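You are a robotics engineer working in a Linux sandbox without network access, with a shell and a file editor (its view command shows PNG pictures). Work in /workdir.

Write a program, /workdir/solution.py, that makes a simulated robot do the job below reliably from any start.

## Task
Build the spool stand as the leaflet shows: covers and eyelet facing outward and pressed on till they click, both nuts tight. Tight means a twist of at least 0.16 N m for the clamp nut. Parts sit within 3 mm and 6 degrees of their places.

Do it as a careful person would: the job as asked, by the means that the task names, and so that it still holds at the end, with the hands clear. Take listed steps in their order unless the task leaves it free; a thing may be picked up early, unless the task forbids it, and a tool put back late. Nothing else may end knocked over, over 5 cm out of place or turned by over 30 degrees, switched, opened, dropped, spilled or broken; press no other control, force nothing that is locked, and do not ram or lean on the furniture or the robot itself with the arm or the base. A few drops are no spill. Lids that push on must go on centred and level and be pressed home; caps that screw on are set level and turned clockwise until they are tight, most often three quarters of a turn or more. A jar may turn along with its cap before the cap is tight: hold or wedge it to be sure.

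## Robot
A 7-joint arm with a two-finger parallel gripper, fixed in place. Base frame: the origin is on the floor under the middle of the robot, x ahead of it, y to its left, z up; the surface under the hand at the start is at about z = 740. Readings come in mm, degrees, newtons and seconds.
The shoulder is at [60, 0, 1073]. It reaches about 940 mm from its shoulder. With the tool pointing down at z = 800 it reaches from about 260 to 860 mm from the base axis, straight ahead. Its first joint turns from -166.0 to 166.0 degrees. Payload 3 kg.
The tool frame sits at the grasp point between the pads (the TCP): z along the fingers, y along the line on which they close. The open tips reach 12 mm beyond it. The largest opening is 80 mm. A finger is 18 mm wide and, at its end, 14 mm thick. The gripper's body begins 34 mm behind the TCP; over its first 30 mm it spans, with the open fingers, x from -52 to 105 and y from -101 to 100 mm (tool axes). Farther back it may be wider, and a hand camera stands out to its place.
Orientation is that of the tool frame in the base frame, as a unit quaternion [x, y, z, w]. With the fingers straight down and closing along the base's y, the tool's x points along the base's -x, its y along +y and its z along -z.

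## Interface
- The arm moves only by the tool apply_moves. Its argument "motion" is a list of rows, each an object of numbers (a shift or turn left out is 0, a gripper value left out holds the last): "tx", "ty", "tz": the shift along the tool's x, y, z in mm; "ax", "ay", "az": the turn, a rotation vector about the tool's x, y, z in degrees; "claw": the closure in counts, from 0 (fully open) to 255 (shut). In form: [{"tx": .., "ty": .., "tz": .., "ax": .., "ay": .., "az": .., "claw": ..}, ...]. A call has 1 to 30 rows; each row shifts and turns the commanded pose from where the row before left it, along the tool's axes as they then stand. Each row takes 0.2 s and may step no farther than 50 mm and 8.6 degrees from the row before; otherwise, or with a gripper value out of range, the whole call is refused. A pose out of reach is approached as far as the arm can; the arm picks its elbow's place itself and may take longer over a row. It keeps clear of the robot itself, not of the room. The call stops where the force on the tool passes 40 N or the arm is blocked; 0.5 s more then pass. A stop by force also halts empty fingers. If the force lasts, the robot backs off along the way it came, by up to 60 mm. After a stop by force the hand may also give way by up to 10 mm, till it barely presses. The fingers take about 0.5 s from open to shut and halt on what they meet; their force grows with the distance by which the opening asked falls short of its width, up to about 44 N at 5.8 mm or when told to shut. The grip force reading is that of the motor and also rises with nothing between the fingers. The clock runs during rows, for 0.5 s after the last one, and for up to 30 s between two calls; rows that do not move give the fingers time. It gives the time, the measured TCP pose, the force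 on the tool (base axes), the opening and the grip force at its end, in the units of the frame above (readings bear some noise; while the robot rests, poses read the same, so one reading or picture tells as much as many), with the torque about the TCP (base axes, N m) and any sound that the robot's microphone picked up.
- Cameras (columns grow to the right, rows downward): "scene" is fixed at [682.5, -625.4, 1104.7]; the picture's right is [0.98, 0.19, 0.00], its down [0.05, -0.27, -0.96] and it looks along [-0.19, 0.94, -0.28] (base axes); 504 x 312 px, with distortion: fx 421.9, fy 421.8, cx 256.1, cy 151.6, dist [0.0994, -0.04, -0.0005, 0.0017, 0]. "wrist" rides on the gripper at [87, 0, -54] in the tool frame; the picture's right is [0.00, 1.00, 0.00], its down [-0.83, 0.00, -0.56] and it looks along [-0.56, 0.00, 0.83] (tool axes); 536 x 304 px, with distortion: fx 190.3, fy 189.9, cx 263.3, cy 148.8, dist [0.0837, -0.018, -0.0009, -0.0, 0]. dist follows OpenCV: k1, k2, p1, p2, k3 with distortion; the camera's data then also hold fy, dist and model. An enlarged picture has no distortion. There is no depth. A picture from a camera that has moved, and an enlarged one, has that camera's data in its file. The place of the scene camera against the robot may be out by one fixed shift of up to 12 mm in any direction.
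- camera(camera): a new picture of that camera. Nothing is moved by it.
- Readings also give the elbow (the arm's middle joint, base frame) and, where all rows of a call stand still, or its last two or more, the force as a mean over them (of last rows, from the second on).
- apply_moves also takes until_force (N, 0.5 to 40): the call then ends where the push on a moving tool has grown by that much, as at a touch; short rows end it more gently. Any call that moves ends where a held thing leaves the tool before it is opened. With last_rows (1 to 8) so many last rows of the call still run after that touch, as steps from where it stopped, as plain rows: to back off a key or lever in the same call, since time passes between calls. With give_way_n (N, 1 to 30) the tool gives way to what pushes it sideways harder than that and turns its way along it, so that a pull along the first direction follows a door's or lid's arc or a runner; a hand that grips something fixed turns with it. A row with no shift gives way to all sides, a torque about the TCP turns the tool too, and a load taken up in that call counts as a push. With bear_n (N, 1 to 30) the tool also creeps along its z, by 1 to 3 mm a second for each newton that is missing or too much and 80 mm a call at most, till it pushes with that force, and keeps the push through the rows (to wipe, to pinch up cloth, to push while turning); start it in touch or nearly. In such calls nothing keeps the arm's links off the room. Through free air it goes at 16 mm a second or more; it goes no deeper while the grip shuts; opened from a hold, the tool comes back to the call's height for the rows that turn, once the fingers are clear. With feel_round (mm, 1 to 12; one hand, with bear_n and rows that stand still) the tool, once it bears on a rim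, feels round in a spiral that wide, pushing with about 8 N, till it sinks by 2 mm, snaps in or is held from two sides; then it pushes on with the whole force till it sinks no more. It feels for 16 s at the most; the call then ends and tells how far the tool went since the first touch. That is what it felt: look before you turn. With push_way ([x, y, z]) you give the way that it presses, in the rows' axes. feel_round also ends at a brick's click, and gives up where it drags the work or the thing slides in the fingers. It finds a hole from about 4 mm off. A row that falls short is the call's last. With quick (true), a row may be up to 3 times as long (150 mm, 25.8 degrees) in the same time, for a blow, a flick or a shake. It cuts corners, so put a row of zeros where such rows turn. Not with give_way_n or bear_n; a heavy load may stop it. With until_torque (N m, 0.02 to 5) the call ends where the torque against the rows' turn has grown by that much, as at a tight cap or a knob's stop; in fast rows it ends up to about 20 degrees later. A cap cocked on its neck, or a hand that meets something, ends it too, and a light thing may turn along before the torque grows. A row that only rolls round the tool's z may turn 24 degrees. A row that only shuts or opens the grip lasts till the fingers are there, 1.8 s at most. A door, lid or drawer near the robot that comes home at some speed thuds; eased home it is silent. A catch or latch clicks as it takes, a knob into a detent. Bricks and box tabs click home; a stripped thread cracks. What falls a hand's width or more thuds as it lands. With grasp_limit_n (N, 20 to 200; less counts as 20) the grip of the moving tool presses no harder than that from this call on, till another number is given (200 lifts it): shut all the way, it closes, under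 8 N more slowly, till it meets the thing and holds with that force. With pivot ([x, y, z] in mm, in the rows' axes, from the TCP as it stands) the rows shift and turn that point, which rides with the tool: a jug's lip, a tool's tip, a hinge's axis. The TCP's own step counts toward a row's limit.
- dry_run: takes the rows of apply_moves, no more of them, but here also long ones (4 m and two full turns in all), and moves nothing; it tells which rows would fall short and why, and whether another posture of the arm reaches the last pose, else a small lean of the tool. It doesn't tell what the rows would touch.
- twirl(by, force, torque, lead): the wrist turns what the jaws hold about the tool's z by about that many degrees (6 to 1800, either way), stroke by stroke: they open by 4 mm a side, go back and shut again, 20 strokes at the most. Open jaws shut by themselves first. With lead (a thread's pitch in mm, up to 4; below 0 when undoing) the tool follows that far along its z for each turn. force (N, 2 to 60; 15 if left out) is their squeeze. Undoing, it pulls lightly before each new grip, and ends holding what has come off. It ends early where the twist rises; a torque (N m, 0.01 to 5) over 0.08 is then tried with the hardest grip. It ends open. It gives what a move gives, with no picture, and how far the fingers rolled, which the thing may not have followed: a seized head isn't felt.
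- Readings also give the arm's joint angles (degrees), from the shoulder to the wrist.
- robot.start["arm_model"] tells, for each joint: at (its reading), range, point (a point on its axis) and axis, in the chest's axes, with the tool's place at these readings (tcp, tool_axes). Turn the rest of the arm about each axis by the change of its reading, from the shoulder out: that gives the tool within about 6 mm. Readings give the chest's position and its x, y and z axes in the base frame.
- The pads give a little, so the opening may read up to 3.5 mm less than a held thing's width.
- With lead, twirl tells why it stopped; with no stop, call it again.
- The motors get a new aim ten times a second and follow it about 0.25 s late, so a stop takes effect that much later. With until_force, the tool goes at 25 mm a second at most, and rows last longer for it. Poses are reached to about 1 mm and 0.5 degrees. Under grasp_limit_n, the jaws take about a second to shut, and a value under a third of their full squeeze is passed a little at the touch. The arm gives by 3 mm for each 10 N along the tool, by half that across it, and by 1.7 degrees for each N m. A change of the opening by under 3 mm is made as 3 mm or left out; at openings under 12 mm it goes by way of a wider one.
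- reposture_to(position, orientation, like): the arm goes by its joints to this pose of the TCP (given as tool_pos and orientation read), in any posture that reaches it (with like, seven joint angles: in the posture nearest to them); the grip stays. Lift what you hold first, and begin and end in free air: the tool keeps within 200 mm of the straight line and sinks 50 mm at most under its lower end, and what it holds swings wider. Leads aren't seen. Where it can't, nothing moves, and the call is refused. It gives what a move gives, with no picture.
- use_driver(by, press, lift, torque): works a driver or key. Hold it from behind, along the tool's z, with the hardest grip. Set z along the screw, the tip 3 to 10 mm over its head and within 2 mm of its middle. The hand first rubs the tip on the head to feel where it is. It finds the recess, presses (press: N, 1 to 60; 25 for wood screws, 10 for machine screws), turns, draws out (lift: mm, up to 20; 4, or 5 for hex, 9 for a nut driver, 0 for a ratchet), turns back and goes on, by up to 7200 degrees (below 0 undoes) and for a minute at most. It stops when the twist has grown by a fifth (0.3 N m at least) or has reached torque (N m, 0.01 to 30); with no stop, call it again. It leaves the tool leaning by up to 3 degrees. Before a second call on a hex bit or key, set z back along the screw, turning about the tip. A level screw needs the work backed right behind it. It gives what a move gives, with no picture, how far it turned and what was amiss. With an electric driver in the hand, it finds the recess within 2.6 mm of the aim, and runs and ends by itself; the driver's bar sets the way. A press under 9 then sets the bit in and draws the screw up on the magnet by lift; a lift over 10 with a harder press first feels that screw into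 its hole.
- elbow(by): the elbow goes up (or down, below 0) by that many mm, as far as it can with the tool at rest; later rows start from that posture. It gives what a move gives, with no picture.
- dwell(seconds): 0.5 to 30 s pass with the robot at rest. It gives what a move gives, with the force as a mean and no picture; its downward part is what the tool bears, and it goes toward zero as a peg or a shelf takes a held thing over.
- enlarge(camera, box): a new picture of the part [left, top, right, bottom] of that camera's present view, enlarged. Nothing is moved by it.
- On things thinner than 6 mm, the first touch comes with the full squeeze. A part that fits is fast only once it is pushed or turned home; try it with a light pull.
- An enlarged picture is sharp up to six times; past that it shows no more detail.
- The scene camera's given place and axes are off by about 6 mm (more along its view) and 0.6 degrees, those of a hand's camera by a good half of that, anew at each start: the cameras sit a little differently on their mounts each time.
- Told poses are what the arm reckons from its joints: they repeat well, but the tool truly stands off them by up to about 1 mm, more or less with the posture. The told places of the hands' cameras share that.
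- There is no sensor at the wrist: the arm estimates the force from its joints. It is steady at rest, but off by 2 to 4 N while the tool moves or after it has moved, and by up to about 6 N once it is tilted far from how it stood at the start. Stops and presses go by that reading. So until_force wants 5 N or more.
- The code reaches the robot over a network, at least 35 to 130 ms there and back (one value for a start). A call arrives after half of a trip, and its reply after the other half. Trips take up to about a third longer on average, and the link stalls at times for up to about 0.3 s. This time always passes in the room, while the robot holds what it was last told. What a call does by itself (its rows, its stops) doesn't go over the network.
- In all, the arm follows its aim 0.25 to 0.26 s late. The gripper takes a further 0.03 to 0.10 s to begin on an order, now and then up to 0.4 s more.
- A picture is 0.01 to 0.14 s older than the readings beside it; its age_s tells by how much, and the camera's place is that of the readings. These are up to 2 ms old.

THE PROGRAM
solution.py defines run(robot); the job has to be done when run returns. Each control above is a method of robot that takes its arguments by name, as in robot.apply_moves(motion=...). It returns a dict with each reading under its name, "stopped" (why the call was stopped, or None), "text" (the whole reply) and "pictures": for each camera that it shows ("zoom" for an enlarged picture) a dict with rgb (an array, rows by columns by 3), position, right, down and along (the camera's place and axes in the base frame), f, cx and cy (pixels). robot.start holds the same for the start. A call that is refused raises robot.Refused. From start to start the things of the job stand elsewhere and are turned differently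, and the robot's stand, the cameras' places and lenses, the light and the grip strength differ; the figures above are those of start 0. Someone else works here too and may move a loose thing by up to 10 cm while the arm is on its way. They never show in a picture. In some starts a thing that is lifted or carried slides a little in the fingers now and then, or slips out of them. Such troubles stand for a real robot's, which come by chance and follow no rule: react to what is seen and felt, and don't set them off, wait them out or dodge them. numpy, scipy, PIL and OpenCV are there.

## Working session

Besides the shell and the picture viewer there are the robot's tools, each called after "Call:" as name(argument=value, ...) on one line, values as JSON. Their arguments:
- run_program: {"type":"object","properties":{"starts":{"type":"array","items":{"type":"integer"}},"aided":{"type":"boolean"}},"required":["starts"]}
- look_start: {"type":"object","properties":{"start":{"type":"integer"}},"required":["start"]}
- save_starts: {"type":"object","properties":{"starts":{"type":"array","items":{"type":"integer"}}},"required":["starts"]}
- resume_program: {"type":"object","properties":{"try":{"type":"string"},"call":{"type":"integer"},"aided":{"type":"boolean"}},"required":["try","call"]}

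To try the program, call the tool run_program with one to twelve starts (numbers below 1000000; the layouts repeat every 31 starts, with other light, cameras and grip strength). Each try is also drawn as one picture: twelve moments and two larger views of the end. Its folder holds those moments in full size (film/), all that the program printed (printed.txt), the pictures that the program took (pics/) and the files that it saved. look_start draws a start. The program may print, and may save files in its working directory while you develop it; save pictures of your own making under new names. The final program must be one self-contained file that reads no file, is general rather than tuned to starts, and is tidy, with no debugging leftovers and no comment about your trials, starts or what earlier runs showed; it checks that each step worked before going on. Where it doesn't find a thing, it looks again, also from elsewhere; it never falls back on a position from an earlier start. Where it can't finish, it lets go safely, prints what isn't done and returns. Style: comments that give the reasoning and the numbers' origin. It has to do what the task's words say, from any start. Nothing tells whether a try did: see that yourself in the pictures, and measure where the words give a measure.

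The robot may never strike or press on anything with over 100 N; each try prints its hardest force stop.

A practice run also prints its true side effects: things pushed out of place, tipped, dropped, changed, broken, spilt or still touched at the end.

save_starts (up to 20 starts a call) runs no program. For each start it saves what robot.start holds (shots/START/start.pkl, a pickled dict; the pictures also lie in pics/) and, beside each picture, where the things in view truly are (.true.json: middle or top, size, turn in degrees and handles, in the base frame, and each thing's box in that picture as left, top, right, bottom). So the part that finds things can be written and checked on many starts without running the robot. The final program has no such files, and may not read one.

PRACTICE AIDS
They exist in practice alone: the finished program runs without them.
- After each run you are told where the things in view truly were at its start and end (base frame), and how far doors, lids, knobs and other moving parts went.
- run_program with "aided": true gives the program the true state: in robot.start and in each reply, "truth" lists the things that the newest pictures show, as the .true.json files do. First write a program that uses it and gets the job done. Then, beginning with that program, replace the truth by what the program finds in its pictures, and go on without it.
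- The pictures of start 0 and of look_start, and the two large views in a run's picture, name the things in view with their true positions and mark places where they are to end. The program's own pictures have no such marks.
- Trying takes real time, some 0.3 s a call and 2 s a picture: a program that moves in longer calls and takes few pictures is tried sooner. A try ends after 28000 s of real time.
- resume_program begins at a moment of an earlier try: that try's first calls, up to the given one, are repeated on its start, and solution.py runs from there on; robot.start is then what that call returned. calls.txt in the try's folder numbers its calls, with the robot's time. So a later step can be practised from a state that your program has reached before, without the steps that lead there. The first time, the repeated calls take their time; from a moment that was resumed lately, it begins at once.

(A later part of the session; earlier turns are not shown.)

View /tmp/m.png

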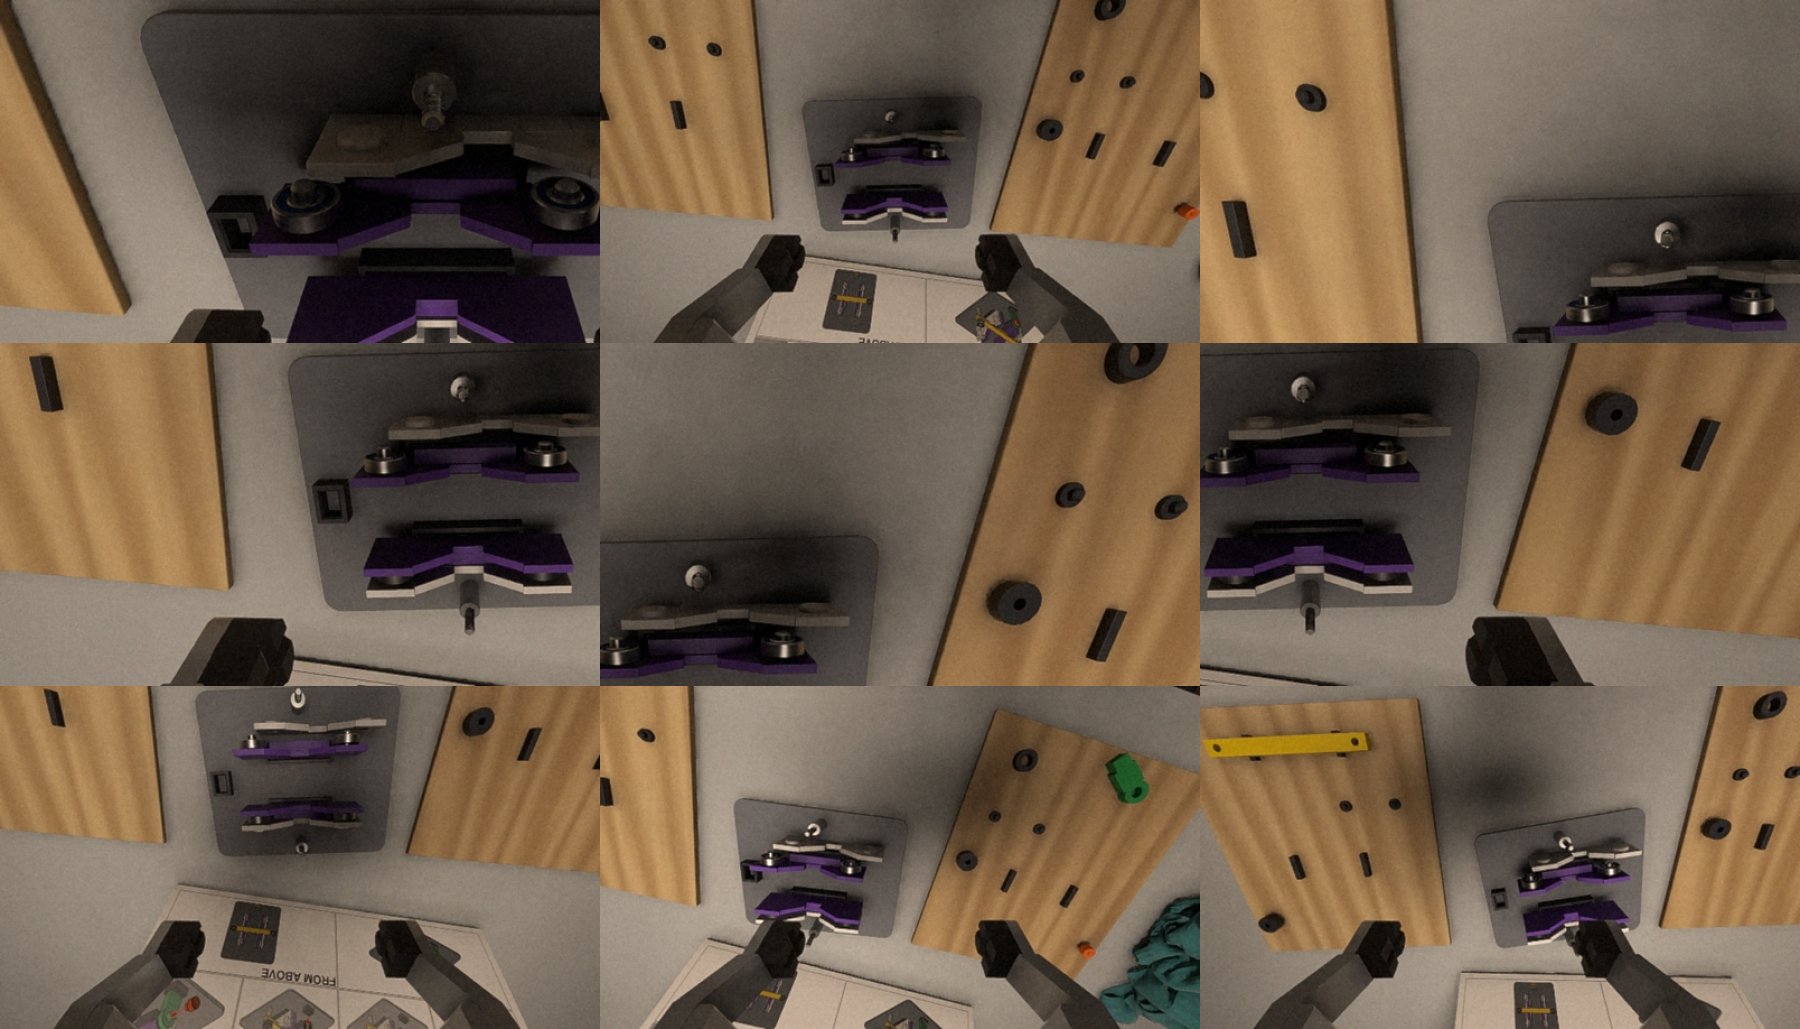

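```bash
cd /workdir/dev; ls; wc -l [a-k]_*.py z_dev.py; mkdir -p bak7; cp *.py bak7/; cat e_find.py
```

```text
a_geom.py
b_shapes.py
bak1
bak2
bak3
bak4
bak5
bak6
build.py
c_view.py
cfg.py
d_arm.py
e1.py
e10.py
e11.py
e2.py
e3.py
e4.py
e5.py
e6.py
e7.py
e8.py
e9.py
e_find.py
ed.py
f_kinds.py
fit0.pkl
fit1.pkl
g_plan.py
h_cell.py
i_hand.py
j_job.py
k_run.py
lint.py
log.txt
mk.py
old_arm.py
p1.py
p2.py
rect.py
show.sh
t1.py
t10.py
t11.py
t12.py
t13.py
t14.py
t15.py
t16.py
t17.py
t18.py
t19.py
t2.py
t20.py
t21.py
t22.py
t23.py
t24.py
t25.py
t26.py
t27.py
t28.py
t29.py
t3.py
t30.py
t4.py
t5.py
t6.py
t7.py
t8.py
t9.py
t_bench.py
t_col.py
t_dims.py
t_dims2.py
t_find.py
t_find2.py
t_find3.py
t_grasps.py
t_ik.py
t_lib.py
t_m.py
t_plan.py
t_shapes0.py
t_state.py
tr.py
trace.txt
x0.py
x1.py
x2.py
x3.py
x4.py
x5.py
x_lib.py
z_dev.py
   191 a_geom.py
   103 b_shapes.py
   181 c_view.py
   160 d_arm.py
   336 e_find.py
   188 f_kinds.py
   237 g_plan.py
   453 h_cell.py
   245 i_hand.py
   388 j_job.py
    12 k_run.py
    62 z_dev.py
  2556 total
from b_shapes import *  # build:drop
from c_view import *  # build:drop
from z_dev import LOG, TRACE  # build:drop


# ---------------------------------------------------------------- finding things

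LEVEL = (8, 8, 1e-3, 1e-3, 1e-3, 4)    # the freedom of a thing that stands flat on the table

# Hue, saturation and brightness after the table has been made a neutral grey of 1.
COLOURS = {
    "wood": ((28, 0.28, 0.3), (42, 0.6, 3)),
    "cloth": ((158, 0.3, 0.08), (205, 1, 3)),
    "rail": ((250, 0.3, 0.15), (290, 1, 3)),
    "guide": ((108, 0.25, 0.12), (153, 1, 3)),
    "bar": ((43, 0.55, 0.4), (62, 1, 3)),
    "eyelet": ((4, 0.55, 0.24), (27, 1, 3)),
    "bearing": ((210, 0.27, 0.08), (243, 1, 3))}


def table_colour(views):
    """The commonest tint among the brighter half of the pixels."""
    pixels = np.vstack([v.rgb[::3, ::3].reshape(-1, 3) for v in views]) + 1.0
    pixels = pixels[pixels.sum(1) > np.median(pixels.sum(1))]
    tint = np.log(pixels[:, ::2] / pixels[:, 1:2])
    counts, edges, _ = np.histogram2d(*tint.T, bins=80, range=[(-0.4, 0.4)] * 2)
    peak = np.unravel_index(ndimage.gaussian_filter(counts, 2).argmax(), counts.shape)
    return np.median(pixels[np.linalg.norm(tint - edges[list(peak)], axis=1) < 0.04], axis=0)


def colour_mask(view, name, grey):
    smooth = cv2.GaussianBlur(view.rgb, (0, 0), 0.8)
    rgb = (smooth / grey).astype(np.float32)
    hsv = cv2.cvtColor(rgb, cv2.COLOR_RGB2HSV)
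    # White, black and steel depend on the lamp, so they are judged against 50 mm round about.
    size = int(np.clip(50 * view.scale(view.on_plane(view.size / 2, TABLE)), 9, 250))
    around = np.ones((size, size), np.uint8)
    if name in COLOURS:
        # In the dark, grain alone makes for some saturation.
        mask = (cv2.inRange(hsv, *COLOURS[name]) > 0) & (hsv[..., 1] * hsv[..., 2] > 0.05)
    elif name == "cover":
        mask = (rgb > 1.13 * cv2.morphologyEx(rgb, cv2.MORPH_OPEN, around)).all(2)
        mask &= (hsv[..., 1] < 0.17) & (hsv[..., 2] > 0.85)
    elif name == "nut":
        mask = rgb[..., 0] < 0.68 * cv2.morphologyEx(rgb[..., 0], cv2.MORPH_CLOSE, around)
        mask &= hsv[..., 1] < 0.33
    else:
        change = np.log((smooth + 12.0) / (cv2.medianBlur(smooth, size | 1) + 12.0))
        mask = (np.ptp(change, axis=2) > 0.2) | (abs(change.mean(2)) > 0.22)
    return (mask & (view.open > 0)).astype(np.uint8)


def blobs(views, name, grey, height, short, long):
    """Middles of the patches of a colour whose sides lie in these ranges, the best seen first."""
    fill = {"bearing": 0.1, "steel": 0.55}.get(name, 0.4)
    found = []
    for view in views:
        mask = colour_mask(view, name, grey)
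        if name == "bearing":
            # Seen from aslant, the ring of its seal breaks up.
            size = int(np.clip(5 * view.scale(view.on_plane(view.size / 2, TABLE)), 1, 25))
            mask = cv2.morphologyEx(mask, cv2.MORPH_CLOSE, np.ones((size | 1,) * 2, np.uint8))
        outlines = cv2.findContours(mask, cv2.RETR_EXTERNAL, cv2.CHAIN_APPROX_NONE)[0]
        clear = cv2.erode(view.open, np.ones((7, 7), np.uint8), borderValue=0)
        for pixels in (o[:, 0] for o in outlines if len(o) > 12):
            ground = view.on_plane(pixels, height)[:, :2].astype(np.float32)
            middle, sides, _ = cv2.minAreaRect(ground)
            if (short[0] < min(sides) < short[1] and long[0] < max(sides) < long[1]
                    and cv2.contourArea(ground) > fill * np.prod(sides)):
                middle = np.r_[middle, height]
                whole = clear[pixels[:, 1], pixels[:, 0]].all()
                steep = unit(view.eye - middle)[2]
                found.append((whole + steep * min(view.scale(middle), 2) / 2, middle, view))
    return [f[1:] for f in sorted(found, key=lambda f: -f[0])]


def seeing(views, point, radius):
    """The views that take in a place, those first that have it nearest their middle."""
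    views = [v for v in views if v.inside(v.project(point), -0.5 * radius * v.scale(point))]
    return sorted(views, key=lambda v: np.linalg.norm(v.project(point) - v.size / 2))


def best_fit(shape, starts, views, sigma, reaches, screens=(), frame=np.eye(3)):
    fits = [fit(shape, T, views, sigma, reaches, screens, frame) for T in starts]
    return max(fits, key=lambda f: f[1])


def find_boards(views, grey):
    boards = []
    for middle, _ in blobs(views, "wood", grey, TABLE + BOARD_THICK, (170, 330), (200, 370)):
        if all(np.linalg.norm(middle - T[:3, 3]) > 150 for T in boards):
            near = seeing(views, middle, 200)
            rests = [pose(turn(Z, a), (*middle[:2], TABLE)) for a in range(0, 180, 4)]
            starts = scan(BOARD, rests, grid(64, 8), near[:2], 8)[:2]
            T, quality = best_fit(BOARD, starts, near, LEVEL, (12, 8, 5, 3))
            LOG('board', T[:3, 3].round(), round(quality, 2))  # build:dev
            if quality > 0.3:
                boards.append(T)
    return boards


def find_base(views, near, screens=()):
    rests = [pose(turn(Z, a), (*near[:2], TABLE)) for a in range(0, 360, 5)]
    views = seeing(views, near, 100)
    starts = scan(BASE, rests, grid(126, 7), views[:1], 7)[:3]
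    T, quality = best_fit(BASE, starts, views, LEVEL, (8, 6, 4, 3, 2), screens)
    return base_way_round(T, views), quality


def base_way_round(T, views):
    """Only the guide's socket tells the base's two ends apart."""
    return max((T, T @ pose(turn(Z, 180))), key=lambda P: match(SOCKET, P, views, [(BASE, P, -0.1)]))


def find_leaflet(views, near, facing):
    rests = [pose(turn(Z, facing + a), (*near[:2], TABLE)) for a in range(-24, 25, 2)]
    starts = scan(LEAFLET, rests, grid((160, 88), 8, turn(Z, facing)), views, 8)[:3]
    return best_fit(LEAFLET, starts, views, LEVEL, (10, 7, 5, 3))[0]


def rough_mount(views, base):
    """The camera's shift on its mount and the base's pose, near enough for calibrate.

    The base has too many parallel edges to be followed from afar, so each view is searched on
    its own. In each the base seems displaced by the mount's shift, turned as the camera is.
    """
    rests = [base @ pose(turn(Z, a)) for a in (-3, -1.5, 0, 1.5, 3)]
    shifts = box(range(-18, 19, 2), range(-18, 19, 2), range(-9, 10, 3))
    fits = [best_fit(BASE, scan(BASE, rests, shifts, [view], 2)[:3], [view], (3, 3, 4, 0.3, 0.3, 2),
                     (3, 2, 1.5, 1, 0.7)) for view in views]
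    # The unknowns are the shift and the base's x and y; a poor fit counts for little.
    rows, values = [np.eye(3, 5) / 3.5], [np.zeros(3)]
    for view, (T, quality) in zip(views, fits):
        rows.append(np.hstack([-view.told[:3, :3], np.eye(3, 2)]) * 4 * quality ** 4)
        values.append((T[:3, 3] - TABLE * Z) * 4 * quality ** 4)
    found = np.linalg.lstsq(np.vstack(rows), np.concatenate(values), rcond=None)[0]
    yaw = heading(sum(T[:3, 0] * quality ** 4 for T, quality in fits))
    LOG('rough', [round(q, 2) for _, q in fits], found.round(1))  # build:dev
    return pose(p=found[:3]), pose(turn(Z, yaw), (*found[3:], TABLE))


def calibrate(views, things, mount):
    """The hand camera's true pose on its mount, from level things seen from several sides.

    things: [shape, pose] pairs; their places and headings are corrected along with it.
    """
    count = 6 + 3 * len(things)
    # The task's figures for the mount's error, 3.5 mm and 0.35 degrees, hold it loosely.
    prior = np.r_[np.repeat([3.5, np.radians(0.35)], 3), np.tile([20, 20, 0.2], len(things))] ** -2
    for reach in (3, 2, 1.5, 1, 0.7, 0.7):
        normal, pull = np.diag(prior), np.zeros(count)
        pull[:6] = -prior[:6] * np.r_[mount[:3, 3], np.radians(rotation_vector(mount[:3, :3]))]
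        for view in views:
            view.pose = view.told @ mount
            for i, (shape, T) in enumerate(things):
                points, slope, miss, weight, _ = measure(view, shape, T, reach)
                rows = np.zeros((len(miss), count))
                rows[:, :3] = -slope @ view.pose[:3, :3]
                rows[:, 3:6] = -np.cross(points - view.eye, slope) @ view.pose[:3, :3]
                rows[:, 6 + 3 * i:8 + 3 * i] = slope[:, :2]
                rows[:, 8 + 3 * i] = np.cross(points - T[:3, 3], slope)[:, 2]
                normal += rows.T @ (rows * weight[:, None])
                pull += rows.T @ (weight * miss)
        step = np.linalg.solve(normal, pull)
        mount = mount @ pose(turn(np.degrees(step[3:6]), 1), step[:3])
        for thing, (x, y, a) in zip(things, step[6:].reshape(-1, 3)):
            thing[1] = shifted(thing[1] @ pose(turn(Z, np.degrees(a))), (x, y, 0))
    for view in views:
        view.pose = view.told @ mount
    return mount


def silhouette(view, shape, T):
    drawn = np.zeros_like(view.open)
    for corners in shape.corners:
        outline = cv2.convexHull(view.project(apply(T, corners)).round().astype(np.int32))
        cv2.fillConvexPoly(drawn, outline, 1)
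    return drawn & view.open


def colour_share(kind, T, view, grey):
    """How well the part's outline and the patch of its colour cover each other, up to 1."""
    drawn, mask = silhouette(view, kind.shape, T), colour_mask(view, kind.name, grey)
    around = cv2.dilate(drawn, np.ones((3, 3), np.uint8),
                        iterations=int(np.clip(4 * view.scale(T[:3, 3]), 1, 50)))
    share = (mask & drawn).sum() / max(1, ((mask & around) | drawn).sum())
    if kind.name == "bearing":
        # Only its seals are blue, and from the side they don't show.
        return np.clip(share / 0.15, 0.6 * (abs(unit(view.eye - T[:3, 3]) @ T[:3, 2]) < 0.35), 1)
    return min(1, share / 0.65)


def levelled(kind, T, within):
    """T, set truly level if it is that near to one of the part's ways of resting."""
    T = kind.twins(T)[0]
    top = max((T[:3, :3] @ up for up in kind.lies), key=lambda top: top[2])
    if 1e-6 < angle_between(top, Z) < within:
        R = turn(unit(np.cross(top, Z)), angle_between(top, Z))
        return turned(T, R, apply(T, kind.shape.middle))
    return T


def is_level(kind, T):
    return any(angle_between(kind.twins(T)[0][:3, :3] @ up, Z) < 0.3 for up in kind.lies)


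def right_way_round(kind, T, view, screens=()):
    """T, turned over if the holes that only one face has tell so, where that face is well seen.

    The rims' match is over 0.55 where they are, and under 0.35 on the blank face.
    """
    if kind.holes:
        holes, middle = kind.holes
        centre = holes.points.mean(0)
        facing = unit(view.eye - apply(T, centre)) @ T[:3, 2] * np.sign(centre[2] - middle)
        poses = T, T @ turned(np.eye(4), turn(Y, 180), middle * Z)
        showing, blank = poses if facing > 0 else poses[::-1]
        if abs(facing) > 0.45 and len(view.visible_edges(holes, showing, screens)[0]) >= 25:
            share = match(holes, showing, [view], screens)
            return showing if share > 0.55 else blank if share < 0.25 else T
    return T


def fit_resting(kind, T, views, screens=(), span=5, rise=1.5):
    """Follows a part that lies within span of T, and within rise of its height.

    It is taken as level unless a tilt fits better. A part that is known to be level at that
    height has to fit badly before a tilt is even tried.
    """
    shape, centre = kind.shape, apply(T, kind.shape.middle)
    yaws = [0] if kind.round and abs(T[2, 2]) > 0.7 else np.arange(-2, 3) * min(4, 80 / shape.radius)
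    T = scan(shape, [turned(T, turn(Z, a), centre) for a in yaws], grid(span, span / 8),
             views[:1], span / 8)[0]
    flat, centre, reaches = levelled(kind, T, 25), apply(T, shape.middle), (2, 1.5, 1, 0.7, 0.5)
    best = fit(shape, flat, views, (2, 2, rise, 0.02, 0.02, 2), reaches, screens)
    length = level(max(T[:3, :3].T, key=lambda axis: -abs(axis[2])))
    doubtful = 0.55 if rise < 1 and is_level(kind, T) else 0.85
    for below, tilts in ((doubtful, (-6, 6)), (0.55, (-30, -17, 17, 30))):
        if best[1] < below:
            starts = [T] + [turned(flat, turn(axis, a), centre)
                            for axis in (length, np.cross(Z, length)) for a in tilts]
            tilted = best_fit(shape, starts, views, (2, 2, 2, 2, 2, 2), (3,) + reaches, screens)
            if tilted[1] > best[1] + (0.15 if kind.round or kind.rest or tilts[0] < -6 else 0.07):
                best = tilted
    return kind.twins(best[0])[0], best[1]


def bed(kind, T, view, ground, screens=()):
    """Slides a fitted part along the line of sight till it lies on the ground or on its rest.

    A picture gives the distance to about 2 mm only. Where that spoils the fit, the part lies
    on something else and is left as it was. Returns the pose and its match.
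    """
    points = apply(T, kind.shape.points)
    gap = (points[:, 2] - ground(points)).min()
    floor = kind.rest * (abs(T[2, 2]) > 0.95 and gap > 0.35 * kind.rest)
    ray = view.eye - apply(T, kind.shape.middle)
    lean = 0.05 if is_level(kind, T) else 1
    bedded, quality = fit(kind.shape, shifted(T, ray / ray[2] * (floor - gap)), [view],
                          (1, 1, 0.05, lean, lean, 1), (1, 0.7, 0.5), screens)
    free = match(kind.shape, T, [view], screens) - 0.12
    return (bedded, quality) if quality > free or gap < -2 else (T, free)


def recognise(kind, seed, view, others, grey, ground, screens=()):
    """The pose that best explains a patch of the part's colour, and how well it does.

    view: an enlarged picture of it. others: pictures from elsewhere, which fix its height.
    ground: gives the height of what lies under points.
    """
    shape = kind.shape
    step = np.clip(shape.radius / 14, 1.2, 3)
    best = None, 0
    for up in kind.lies:
        yaws = [0] if kind.round and abs(up[2]) > 0.9 else range(0, 360, 6 if step > 2.5 else 10)
        rests = [kind.resting(up, a, np.r_[seed[:2], ground([seed]) + 2]) for a in yaws]
        # The patch's middle was taken at a guessed height, so it is off along the line of sight.
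        ray = view.eye - seed
        rests = [shifted(T, np.r_[ray[:2] / ray[2] * (apply(T, shape.middle) - seed)[2], 0])
                 for T in rests]
        starts = scan(shape, rests, grid(4 + 0.3 * shape.radius, step), [view], step)
        rivals = [T for T in starts if angle_between(T[:3, 0], starts[0][:3, 0]) > 40]
        for T in starts[:1] + rivals[:1]:
            T = fit(shape, T, [view] + others, (3, 3, 3, 0.02, 0.02, 4), (4, 3, 2, 1.5), screens)[0]
            if colour_share(kind, T, view, grey) > 0.6:
                T = fit_resting(kind, T, [view] + others, screens, 3)[0]
            T, merit = bed(kind, right_way_round(kind, T, view, screens), view, ground, screens)
            merit *= colour_share(kind, T, view, grey)
            # Any straight edge would do for a white part that is mostly out of the picture.
            pixels = view.project(apply(T, shape.points))
            in_sight = (view.inside(pixels) * view.sample(view.open, pixels[None])[0]).mean()
            merit *= in_sight ** (0.7 if kind.name in COLOURS else 2)
            # The eyelet's rest, a black ring, differs from a nut mainly by its wider hole.
            if shape is NUT and abs(T[2, 2]) > 0.7:
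                merit *= min(1, 0.5 + match(NUT_HOLE, T, [view], screens))
            merit += 0.07 * (T[2, 2] > 0.9)
            if merit > best[1]:
                best = T, merit
    return best


def in_fingers(shape, expected, tool, view):
    """The pose of a held part, and its match.

    Between flat pads it mostly slides and turns along them, but a knock may also cock it.
    The farther a pose is from the one expected, the better it has to fit.
    """
    frame, pads = tool[:3, :3], apply(tool, 5 * Z)

    def slid(turns, reach):
        rests = [turned(expected, turn(frame[:, 1], a), pads) for a in turns]
        shifts = grid((reach, 9), 0.75, frame[:, [0, 2, 1]])
        # A slide along the line of sight hardly shows, so it is taken to have been downward.
        toll = 0.11 / reach * np.linalg.norm(shifts * (1, 1, 0.3), axis=1)
        return best_fit(shape, scan(shape, rests, shifts, [view], 0.75, toll)[:3], [view],
                        (1, 0.3, 1, 0.5, 2, 0.3), (1.5, 1, 0.7, 0.5), frame=frame)

    def cocked():
        starts = [shifted(turned(expected, turn(frame @ spin, 1), pads), down * frame[:, 2])
                  for spin in box((-4, 0, 4), (-8, 0, 8), (-3, 0, 3)) for down in (0, 3)]
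        return best_fit(shape, starts, [view], (1, 0.7, 1, 1.5, 2, 1.5), (2.5, 1.5, 1, 0.7, 0.5),
                        frame=frame)

    T, quality = fit(shape, expected, [view], (0.5, 0.25, 0.5, 0.3, 1, 0.3), (1.2, 0.8, 0.5, 0.5),
                     frame=frame)
    for below, margin, search in (
            (0.9, 0.1, lambda: slid(range(-12, 13, 3), 9)), (0.8, 0.15, cocked),
            (0.6, 0.15, lambda: slid(range(-90, 91, 4), max(9, 0.25 * shape.radius)))):
        if quality < below:
            other, better = search()
            apart = view.project(apply(T, shape.points)) - view.project(apply(other, shape.points))
            apart = np.linalg.norm(apart, axis=1).mean() / view.scale(pads)
            LOG('  inspect', below, round(quality, 2), round(better, 2), round(apart, 1), [(((apply(P, shape.middle) - apply(expected, shape.middle)) @ frame).round(1), (rotation_vector(P[:3, :3] @ expected[:3, :3].T) @ frame).round(1)) for P in (T, other)])  # build:dev
            if better > max(quality + margin, 0.55) and apart > (0.5 if quality < 0.7 else 1):
                T, quality = other, better
    return T, quality
```

```bash
cd /workdir/dev; cat h_cell.py
```

```text
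from e_find import *  # build:drop
from g_plan import *  # build:drop


# ---------------------------------------------------------------- the table, as far as it is known

class Part:
    """A part and its last known pose. seat: its pose on the base, once it is built in."""

    def __init__(self, kind, T, views=()):
        self.kind, self.shape, self.pose, self.views = kind, kind.shape, T, list(views)
        self.seat, self.shunned = None, []
        self.perch = T    # while it is held: where it was taken from, or is about to be set down

    @property
    def middle(self):
        return apply(self.pose, self.shape.middle)


class Cell:
    """Knows where things are, looks at them with the hand's camera, and gets about among them."""

    def __init__(self, robot):
        self.robot, self.arm = robot, Arm(robot)
        picture = robot.start["pictures"]["wrist"]
        self.lens = picture["f"], np.array([picture["cx"], picture["cy"]]), picture["dist"]
        self.frame = np.array(picture["rgb"].shape[1::-1], float)
        self.camera = inverse(self.arm.pose) @ View(picture).told
        self.mount, self.grey = np.eye(4), None
        self.boards, self.base, self.leaflet, self.parts = [], None, None, []
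        self.fixed, self.rests = Heights(), Heights()
        self.held = self.grasp = None
        self.surveyed = self.bumped = False
        self.last_seen = {}    # by kind, where a part was before it went missing
        self.phantoms = []    # places where a part seemed to be, but wasn't found from close by

    # ---- pictures

    def picture(self, middle, half_width):
        half = self.frame / self.frame[0] * np.clip(half_width, self.frame[0] / 12, self.frame[0] / 2)
        middle = np.clip(middle, half, self.frame - half)
        corners = np.clip(np.r_[middle - half, middle + half], 0, np.tile(self.frame, 2))
        reply = self.robot.enlarge(camera="wrist", box=corners.tolist())
        view = View(reply["pictures"]["zoom"], self.mount)
        view.add_screen(fingers(round(self.arm.opening)), self.arm.pose, 1.2 if self.parts else 4)
        return view

    def close_up(self, points, border=6):
        """An enlarged picture that takes in the points and some mm round them."""
        f, centre, (k1, k2, *_) = self.lens
        local = apply(inverse(self.arm.pose @ self.camera @ self.mount), points)
        depth = np.maximum(local[:, 2:], 20)
        rays = np.clip(local[:, :2] / depth, -1.4, 1.4)
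        square = (rays ** 2).sum(1, keepdims=True)
        pixels = np.clip(centre + f * rays * (1 + k1 * square + k2 * square ** 2), 0, self.frame)
        half = np.ptp(pixels, axis=0) / 2 + border * f / depth.mean()
        return self.picture((pixels.min(0) + pixels.max(0)) / 2,
                            (half * self.frame[0] / self.frame).max())

    def overview(self, tiles=True):
        """The whole picture, and the part of it above the fingers at twice the size."""
        views = [self.picture(self.frame / 2, self.frame[0] / 2)]
        spots = box((0.34, 0.66), (0.25, 0.53), (0,))[:, :2] if tiles else []
        return views + [self.picture(self.frame * spot, self.frame[0] / 4) for spot in spots]

    def look_down_on(self, point, height):
        """Puts the camera over the point, the fingers out of the way on its far side, if it can.

        Nothing is known of what stands round the table, so the hand stays over the work.
        """
        outside = self.from_work(point)
        point = point - outside * max(0, 1 - 230 / max(np.linalg.norm(outside), 1))
        azimuth, heights = heading(point - self.arm.reach.shoulder), self.heights().widened(8)
        for back, side in itertools.product(range(0, 300, 40), (0, 40, -40)):
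            R = upright(azimuth + side) @ turn(Y, 14)
            T = pose(R, np.r_[point[:2], TABLE + height] - (back - 20) * turn(Z, azimuth) @ X)
            if self.arm.reach.strain(T)[0] < 0.7 and self.room([T], heights) > 15 and self.way_to(T):
                self.travel(T, None if self.held else 80)
                return True
        return False

    # ---- room

    def heights(self, without=None):
        heights = Heights(self.fixed.z)
        if self.base is not None:
            heights.add(BASE, self.base)
        for part in self.parts:
            if part not in (without, self.held):
                heights.add(part.shape, part.pose)
        return heights

    def from_work(self, point):
        """The level step to a point from the nearest middle of a board or of the base."""
        return min(((point - T[:3, 3]) * (1, 1, 0) for T in self.boards + [self.base]), key=np.linalg.norm)

    def screens(self, subject=None):
        """The things that may hide a part or the base."""
        things = [(p.shape, p.pose, 0.7) for p in self.parts if p is not subject]
        if subject is None:
            return [t for t in things if np.linalg.norm(t[1][:3, 3] - self.base[:3, 3]) < 250]
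        things = [t for t in things if np.linalg.norm(t[1][:3, 3] - subject.middle) < 160]
        return things + [(BASE, self.base, 0.3)]

    def is_hidden(self, part):
        """Whether other things hide most of a part from the hand's camera."""
        eye, points = (self.arm.pose @ self.camera)[:3, 3], apply(part.pose, part.shape.points)
        return np.any([shape.hides(apply(inverse(T), eye), apply(inverse(T), points), grow)
                       for shape, T, grow in self.screens(part)], axis=0).mean() > 0.6

    def room(self, tools, heights):
        points = [HAND_POINTS, fingers(round(self.arm.opening)).points]
        if self.held:
            points.append(apply(inverse(self.grasp.tool), self.held.shape.points))
        return heights.gaps(np.array(tools), np.vstack(points)).min()

    def way_to(self, goal):
        """The lowest way that is free, so that a part that slips can't fall far; None if none is.

        The table ends just before the boards, so a held part is kept over them if it can be.
        """
        arm, heights, free = self.arm, self.heights().widened(5), []
        ways = itertools.product((0, 15, 30, 50, 80, 120, 170, 240), (0, 30, 60, 130, 220))
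        for rise, bow in sorted(ways, key=lambda w: w[0] + 0.3 * w[1]):
            low = min(arm.place[2], goal[2, 3]) + rise
            start, end = (shifted(T, max(0, low - T[2, 3]) * Z) for T in (arm.pose, goal))
            path = [start] + arm.sweep(start, end, bow)
            spare = arm.reach.posture(np.array(path))[0]
            if (self.room(path, heights) > 10 and spare.max() < max(410, spare[0] + 1)
                    and spare.min() > min(5, spare[0] - 1)):
                # A stop takes effect 0.25 s late, so the way down ends at a pace that can't hit hard.
                drop = end[2, 3] - goal[2, 3]
                free.append(path + [shifted(goal, up * Z) for up in (24, 16, 8, 0) if up < drop + 1])
                if not self.held or self.overhang(path) < max(0, self.overhang([start, end])) + 3:
                    return free[-1]
        LOG('  overhang', [round(self.overhang(p)) for p in free]) if free else 0  # build:dev
        return min(free, key=self.overhang, default=None)

    def overhang(self, tools):
        """How far the TCP gets outside the outline round both boards."""
        corners = np.vstack([apply(T, BOARD.hull) for T in self.boards])
        rim = ConvexHull(corners[:, :2]).equations
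        return (np.array(tools)[:, :2, 3] @ rim[:, :2].T + rim[:, 2]).max()

    def travel(self, goal, opening=None):
        arm = self.arm
        if opening is not None and abs(opening - arm.opening) > 1:
            arm.jaws(opening)
        if abs(arm.joints[2]) > 80:
            self.raise_elbow()
        self.go(goal)
        if np.linalg.norm(arm.place - goal[:3, 3]) > 6:
            self.raise_elbow()
            raise Setback("the arm fell short")

    def go(self, goal):
        if not (path := self.way_to(goal)):
            raise Setback("no free way")
        self.move(path, still=1)

    def raise_elbow(self):
        """Ways are planned with the elbow up and the third joint near 0, but the arm may let it stray.

        The tool swings about while the posture changes, so that is done well above the leaflet.
        """
        azimuth = heading(self.arm.place - self.arm.reach.shoulder)
        T = pose(upright(azimuth), turn(Z, azimuth) @ (540, 0, TABLE + 350))
        LOG('  raise elbow', self.arm.joints)  # build:dev
        self.go(T)
        if self.arm.place[2] > TABLE + 320:
            self.arm.read(self.robot.reposture_to(
                position=T[:3, 3].tolist(), orientation=Rotation.from_matrix(T[:3, :3]).as_quat().tolist(),
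                like=[float(azimuth), 10, 0, 100, 0, 70, 0]))
            self.carry()

    def move(self, poses, **options):
        done = self.arm.follow(poses, **options)
        self.carry()
        if not done:
            self.bumped = "force" in self.arm.reply["stopped"]
            raise Setback(self.arm.reply["stopped"])

    def carry(self):
        if self.held:
            self.held.pose = self.arm.pose @ inverse(self.grasp.tool)

    # ---- the first look round

    def survey(self):
        """Finds the boards, the base, the leaflet and the parts, and how the camera sits."""
        self.mount, self.parts = np.eye(4), []
        views = self.find_furniture()
        self.find_mount(views)
        self.fixed = Heights()
        for board in self.boards:
            self.fixed.add(BOARD, board)
        self.mark_leaflet(views)
        self.mark_clutter(views, "cloth")
        places = [T[:3, 3] + out * level(T[:3, 3]) for out in (0, 110, -110) for T in self.boards]
        close = []
        for i, place in enumerate(places + [self.base[:3, 3]]):
            fresh = self.glance(place, 230, views)
            views, close = fresh[:1] + views, close + fresh
            if i > 0 and len(self.parts) == sum(k.count for k in KINDS):
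                break
        for view, part in itertools.product(close, self.parts):
            if not part.kind.rest:
                view.add_screen(part.shape, part.pose, 3)
        for board in self.boards:
            self.mark_clutter(close, "wood", board)
        self.surveyed = True

    def find_furniture(self):
        """Swings round at the start's height till the boards and the base between them are seen."""
        scene = View(self.robot.start["pictures"]["scene"])
        wood = np.argwhere(colour_mask(scene, "wood", table_colour([scene])))[:, ::-1]
        wood = scene.on_plane(wood, TABLE)
        wood = wood[np.linalg.norm(wood[:, :2], axis=1) < 1000]
        ahead = heading(wood.mean(0) if len(wood) else self.arm.place)
        views = []
        for aside in (-25, 5, 35, 65, -55):
            azimuth = ahead + aside
            self.travel(pose(upright(azimuth) @ turn(Y, 14), turn(Z, azimuth) @ (570, 0, TABLE + 295)))
            views += self.overview(tiles=False)
            if len(views) >= 3:
                self.grey = table_colour(views)
                self.boards = find_boards(views, self.grey)
                if len(self.boards) == 2:
                    base, quality = find_base(views, np.mean(self.boards, axis=0)[:3, 3])
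                    LOG('base', ahead, base[:3, 3].round(), round(quality, 2))  # build:dev
                    if quality > 0.3:
                        self.base = base
                        self.mark_leaflet(views)
                        return views
        raise Setback("the boards and the base weren't found")

    def mark_leaflet(self, views):
        middle = np.mean(self.boards, axis=0)[:3, 3]
        out = level(np.cross(Z, self.boards[0][:3, 3] - self.boards[1][:3, 3]))
        out *= np.sign(out @ middle)
        self.leaflet = find_leaflet(views, middle + 190 * out, heading(out) - 90)
        LOG('leaflet', self.leaflet[:3, 3].round())  # build:dev
        # Its sheet has a thickness, and its foot a lip.
        for forward in (0, 4):
            self.fixed.add(LEAFLET, self.leaflet @ pose(p=-forward * Y))

    def find_mount(self, views):
        """Turns the wrist over the base: what seems to swing round shows how the camera sits."""
        toward = level(self.base[:3, 3] - self.arm.reach.shoulder)
        close = []
        for spin in (-100, -20, 60, 140, 175):
            T = pose(upright(heading(toward) + spin), self.base[:3, 3] + 125 * Z)
            T = shifted(T, -55 * toward)
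            if self.arm.reach.strain(T)[0] < 1 and self.room([T], self.heights().widened(10)) > 10:
                self.travel(T, 80)
                close.append(self.close_up(apply(self.base, BASE.hull), 10))
        if len(close) < 3:
            raise Setback("no room to look round the base")
        mount, base = rough_mount(close, self.base)
        for view in views:
            view.pose = view.told @ mount
        things = [[BASE, base]] + [[BOARD, fit(BOARD, T, views, LEVEL, (8, 5, 3))[0]] for T in self.boards]
        mount = calibrate(close + views, things, mount)
        LOG('mount', mount[:3, 3].round(2), rotation_vector(mount[:3, :3]).round(2), 'base', things[0][1][:3, 3].round(1), round(heading(things[0][1][:, 0]), 1), [round(match(BASE, things[0][1], [v]), 2) for v in close])  # build:dev
        if np.median([match(BASE, things[0][1], [view]) for view in close]) < 0.5:
            raise Setback("the pictures of the base don't agree")
        self.mount, (base, *self.boards) = mount, (T for _, T in things)
        self.base = base_way_round(base, close)

    def mark_clutter(self, views, colour, board=None):
        """Raises the map under cloth, or where a board shows no wood: there it has rests."""
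        points = box(np.arange(-200, 1300, 2), np.arange(-800, 1200, 2), (TABLE + BOARD_THICK,))
        if board is not None:
            points = apply(board, grid((122, 142), 1.4)) + BOARD_THICK * Z
        seen, coloured = np.zeros((2, len(points)))
        for view in views:
            pixels = view.project(points).round().astype(int)
            inside = view.inside(pixels)
            at = pixels[inside, 1], pixels[inside, 0]
            seen[inside] += view.open[at]
            coloured[inside] += colour_mask(view, colour, self.grey)[at]
        marks = Heights(np.zeros_like(self.fixed.z))
        marks.z[marks.cells(points[(seen > 0) & ((coloured > 0.5 * seen) == (board is None))])] = 1
        marks.z = cv2.morphologyEx(marks.z, cv2.MORPH_OPEN, np.ones((3, 3) if board is not None else (7, 7)))
        if board is None:
            self.fixed.z = np.maximum(self.fixed.z, marks.widened(5).z * (TABLE + 100))
        else:
            self.rests.z = np.maximum(self.rests.z, marks.z * (TABLE + BOARD_THICK + FIXTURE))

    def ground(self, points):
        """The height of the table, board or base plate under the points; near an edge, the lower."""
        z = np.full(len(points), TABLE)
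        plates = [(self.base, (82, 97), PLATE)] + [(T, (127, 147), BOARD_THICK) for T in self.boards]
        for T, half, top in plates:
            z[(abs(apply(inverse(T), points)[:, :2]) < half).all(1)] = TABLE + top
        return z

    def find_parts(self, kind, fresh, earlier=(), doubt=0.0):
        """Adds the parts of a kind that the fresh pictures show and that aren't known yet."""
        tried, found = [], []
        missing = kind.count - sum(p.kind is kind for p in self.parts)
        seeds = blobs(fresh, kind.name, self.grey, TABLE + 16, *kind.patch_sides()) if missing else []
        if missing and self.surveyed and kind.name == "bearing":
            # One that has fallen may stand on its edge, and then shows no blue from above.
            seeds += [(seed, view) for seed, view in
                      blobs(fresh[1:], "steel", self.grey, TABLE + 16, (5, 28), (15, 36))
                      if self.rests.at(seed) == TABLE]
        for seed, view in seeds:
            known = [(p.shape, p.pose, 4) for p in self.parts] + [(LEAFLET, self.leaflet, 8)]
            if kind.name == "nut" and not self.surveyed:
                known.append((BASE, self.base, 6))
            if (any(np.linalg.norm(seed - other) < 6 + 0.4 * kind.shape.radius for other in tried)
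                    or any(shape.hides(apply(inverse(T), view.eye), apply(inverse(T), [seed]), grow)[0]
                           for shape, T, grow in known)
                    or np.linalg.norm(self.from_work(seed)) > 340):
                continue
            tried.append(seed)
            T, merit, near = self.examine(kind, seed, earlier)
            # The patch may be only a piece of the part, which then runs out of the picture.
            if merit > 0.28 and not near.inside(near.project(apply(T, kind.shape.hull))).all():
                T, merit, near = max((T, merit, near), self.examine(kind, apply(T, kind.shape.middle), earlier),
                                     key=lambda f: f[1])
            LOG(' seed', kind.name, seed[:2].round(), round(merit, 2), None if T is None else (apply(T, kind.shape.middle).round(1), T[2, :3].round(2)))  # build:dev
            merit -= 0.15 * sum(np.linalg.norm(seed - place) < 20 for place in self.phantoms)
            # Black and white are no sure signs, so more is asked of nuts and covers.
            if merit > {"nut": 0.7, "cover": 0.55}.get(kind.name, 0.47) - doubt:
                found.append((merit, Part(kind, T, [near])))
        for _, part in sorted(found, key=lambda f: -f[0]):
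            if missing and all(np.linalg.norm(part.middle - p.middle) > 10 for p in self.parts):
                self.parts.append(part)
                missing -= 1

    def examine(self, kind, place, earlier):
        """Enlarges a place. Returns the likeliest pose of such a part there, its merit, and the picture."""
        near = self.close_up(circle(place, kind.shape.radius, 12), 10)
        others = [v for v in seeing(earlier, place, 0) if np.linalg.norm(v.eye - near.eye) > 80]
        screens = self.screens(Part(kind, pose(p=place)))
        return *recognise(kind, place, near, others[:3], self.grey, self.ground, screens), near

    # ---- looking again

    def locate(self, part, span=5):
        """Corrects a loose part's pose from where the hand is; False if it isn't within span."""
        view = self.close_up(apply(part.pose, part.shape.hull), span + 3)
        kind, screens = part.kind, self.screens(part)

        def judged(T):
            T, quality = bed(kind, right_way_round(kind, T, view, screens), view, self.ground, screens)
            share = colour_share(kind, T, view, self.grey) if kind.name in COLOURS else 1
            return T, quality * (0.45 + 0.55 * share)

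        T, quality = fit_resting(kind, part.pose, [view], screens, span, 0.3 if span <= 5 else 1.5)
        if part.views and span <= 5:
            both = fit_resting(kind, T, [view] + part.views, screens, 1.5, 0.3)[0]
            # The newest picture has the last word, since the arm's errors change with its posture.
            both, agreed = fit(part.shape, both, [view], (1, 1, 0.1, 0.05, 0.05, 1), (0.7, 0.5), screens)
            if agreed > quality - 0.06:
                T = both
        T, quality = judged(T)
        if quality < 0.62:
            # It may have toppled.
            other = recognise(kind, apply(T, part.shape.middle), view, [], self.grey, self.ground, screens)[0]
            if other is not None:
                LOG('  toppled?', round(quality, 2), round(judged(other)[1], 2), other[2, :3].round(2))  # build:dev
                T, quality = max((T, quality), judged(other), key=lambda f: f[1] + 0.15 * (f[0] is T))
        KEEP('locate', view, kind=part.kind.name, T=part.pose, found=T, tool=self.arm.pose, opening=self.arm.opening, grey=self.grey)  # build:dev
        SHOW('locate', view, [(part.shape, T)], screens)  # build:dev
        LOG('  locate', part.kind.name, span, round(quality, 2), (apply(T, part.shape.middle) - part.middle).round(1), apply(T, part.shape.middle).round(1), T[2, :3].round(2))  # build:dev
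        if quality < (0.42 if span <= 5 else 0.55):
            return False
        part.pose, part.views = kind.twins(T)[0], [view] + part.views[-1:] * (span <= 5)
        return True

    def forget(self, part):
        """Strikes off a part that isn't where it was taken to be; the search for it starts there."""
        self.parts.remove(part)
        self.last_seen[part.kind] = part.middle
        if part is self.held:
            self.held = self.grasp = None

    def place_base(self, T):
        self.base = T
        for part in self.parts:
            if part.seat is not None:
                part.pose = T @ part.seat

    def locate_base(self, around):
        """Corrects the base's pose from where the hand is, and returns the picture."""
        view = self.close_up(circle(around, 70, 8), 0)
        flat = pose(turn(Z, heading(self.base[:, 0])), (*self.base[:2, 3], TABLE))
        start = scan(BASE, [flat], grid(6, 0.75), [view], 0.75)[0]
        T, quality = best_fit(BASE, [flat, start], [view], (2, 2, 0.3, 0.1, 0.1, 1.5),
                              (2, 1.5, 1, 0.7, 0.5), self.screens())
        LOG('  base', round(quality, 2), (T[:3, 3] - self.base[:3, 3]).round(2), rotation_vector(T[:3, :3] @ self.base[:3, :3].T).round(2), round(T[2, 3], 2))  # build:dev
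        if quality < 0.35:
            SHOW('nobase', view, [(BASE, T)], self.screens())  # build:dev
            self.find_base_again()
            raise Setback("the base wasn't where it had been")
        self.place_base(T)
        return view

    def find_base_again(self):
        self.move([shifted(self.arm.pose, 40 * Z)])
        self.look_down_on(self.base[:3, 3], 230)
        views = self.overview(tiles=False)
        T, quality = find_base(views, self.base[:3, 3])
        LOG('  base again', round(quality, 2), T[:3, 3].round(), heading(T[:, 0]))  # build:dev
        if quality > 0.25:
            self.place_base(T if T[:3, 0] @ self.base[:3, 0] > 0 else T @ pose(turn(Z, 180)))

    def glance(self, place, height=190, earlier=(), doubt=0.0):
        """Looks down on a place and brings the list of parts up to date. Returns the pictures."""
        if not self.look_down_on(place, height):
            return []
        fresh = self.overview()
        for part in list(self.parts):
            if part.seat is None and part is not self.held and self.is_gone(part, fresh):
                LOG('  gone', part.kind.name)  # build:dev
                self.forget(part)
        for kind in KINDS:
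            self.find_parts(kind, fresh, earlier, doubt)
        return fresh

    def search(self, kind):
        """Looks over the table, first where one was last seen, till all parts of a kind are known.

        A part that is still missing after a round is accepted on a poorer likeness.
        """
        point = self.last_seen.get(kind, self.base[:3, 3])
        middles = sorted((T[:3, 3] for T in self.boards + [self.base]),
                         key=lambda p: np.linalg.norm(p - point))
        around = [point + far * turn(Z, a) @ level(point)
                  for far, count in ((90, 3), (240, 6)) for a in range(0, 360, 360 // count)]
        ends = [p + out * level(p) for p in middles for out in (120, -120)]
        earlier = []
        for doubt, place in ([(0, p) for p in [point] + around[:3] + middles + around[3:]]
                             + [(0.13, p) for p in [point] + ends]):
            earlier += self.glance(place, 190, earlier, doubt)[:1]
            if sum(p.kind is kind for p in self.parts) == kind.count:
                break
        else:
            self.phantoms = []
        self.last_seen.pop(kind, None)

    def is_gone(self, part, views):
        """Whether one of the pictures gives a clear sight of the part's place, and it is empty."""
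        for view in seeing(views, part.middle, 0):
            edges = view.visible_edges(part.shape, part.pose, self.screens(part))[0]
            if (view.inside(view.project(apply(part.pose, part.shape.hull))).all()
                    and len(edges) > 0.3 * len(part.shape.points)
                    and view.scale(part.middle) * part.shape.radius > 12):
                return colour_share(part.kind, part.pose, view, self.grey) < 0.3
        return False
```

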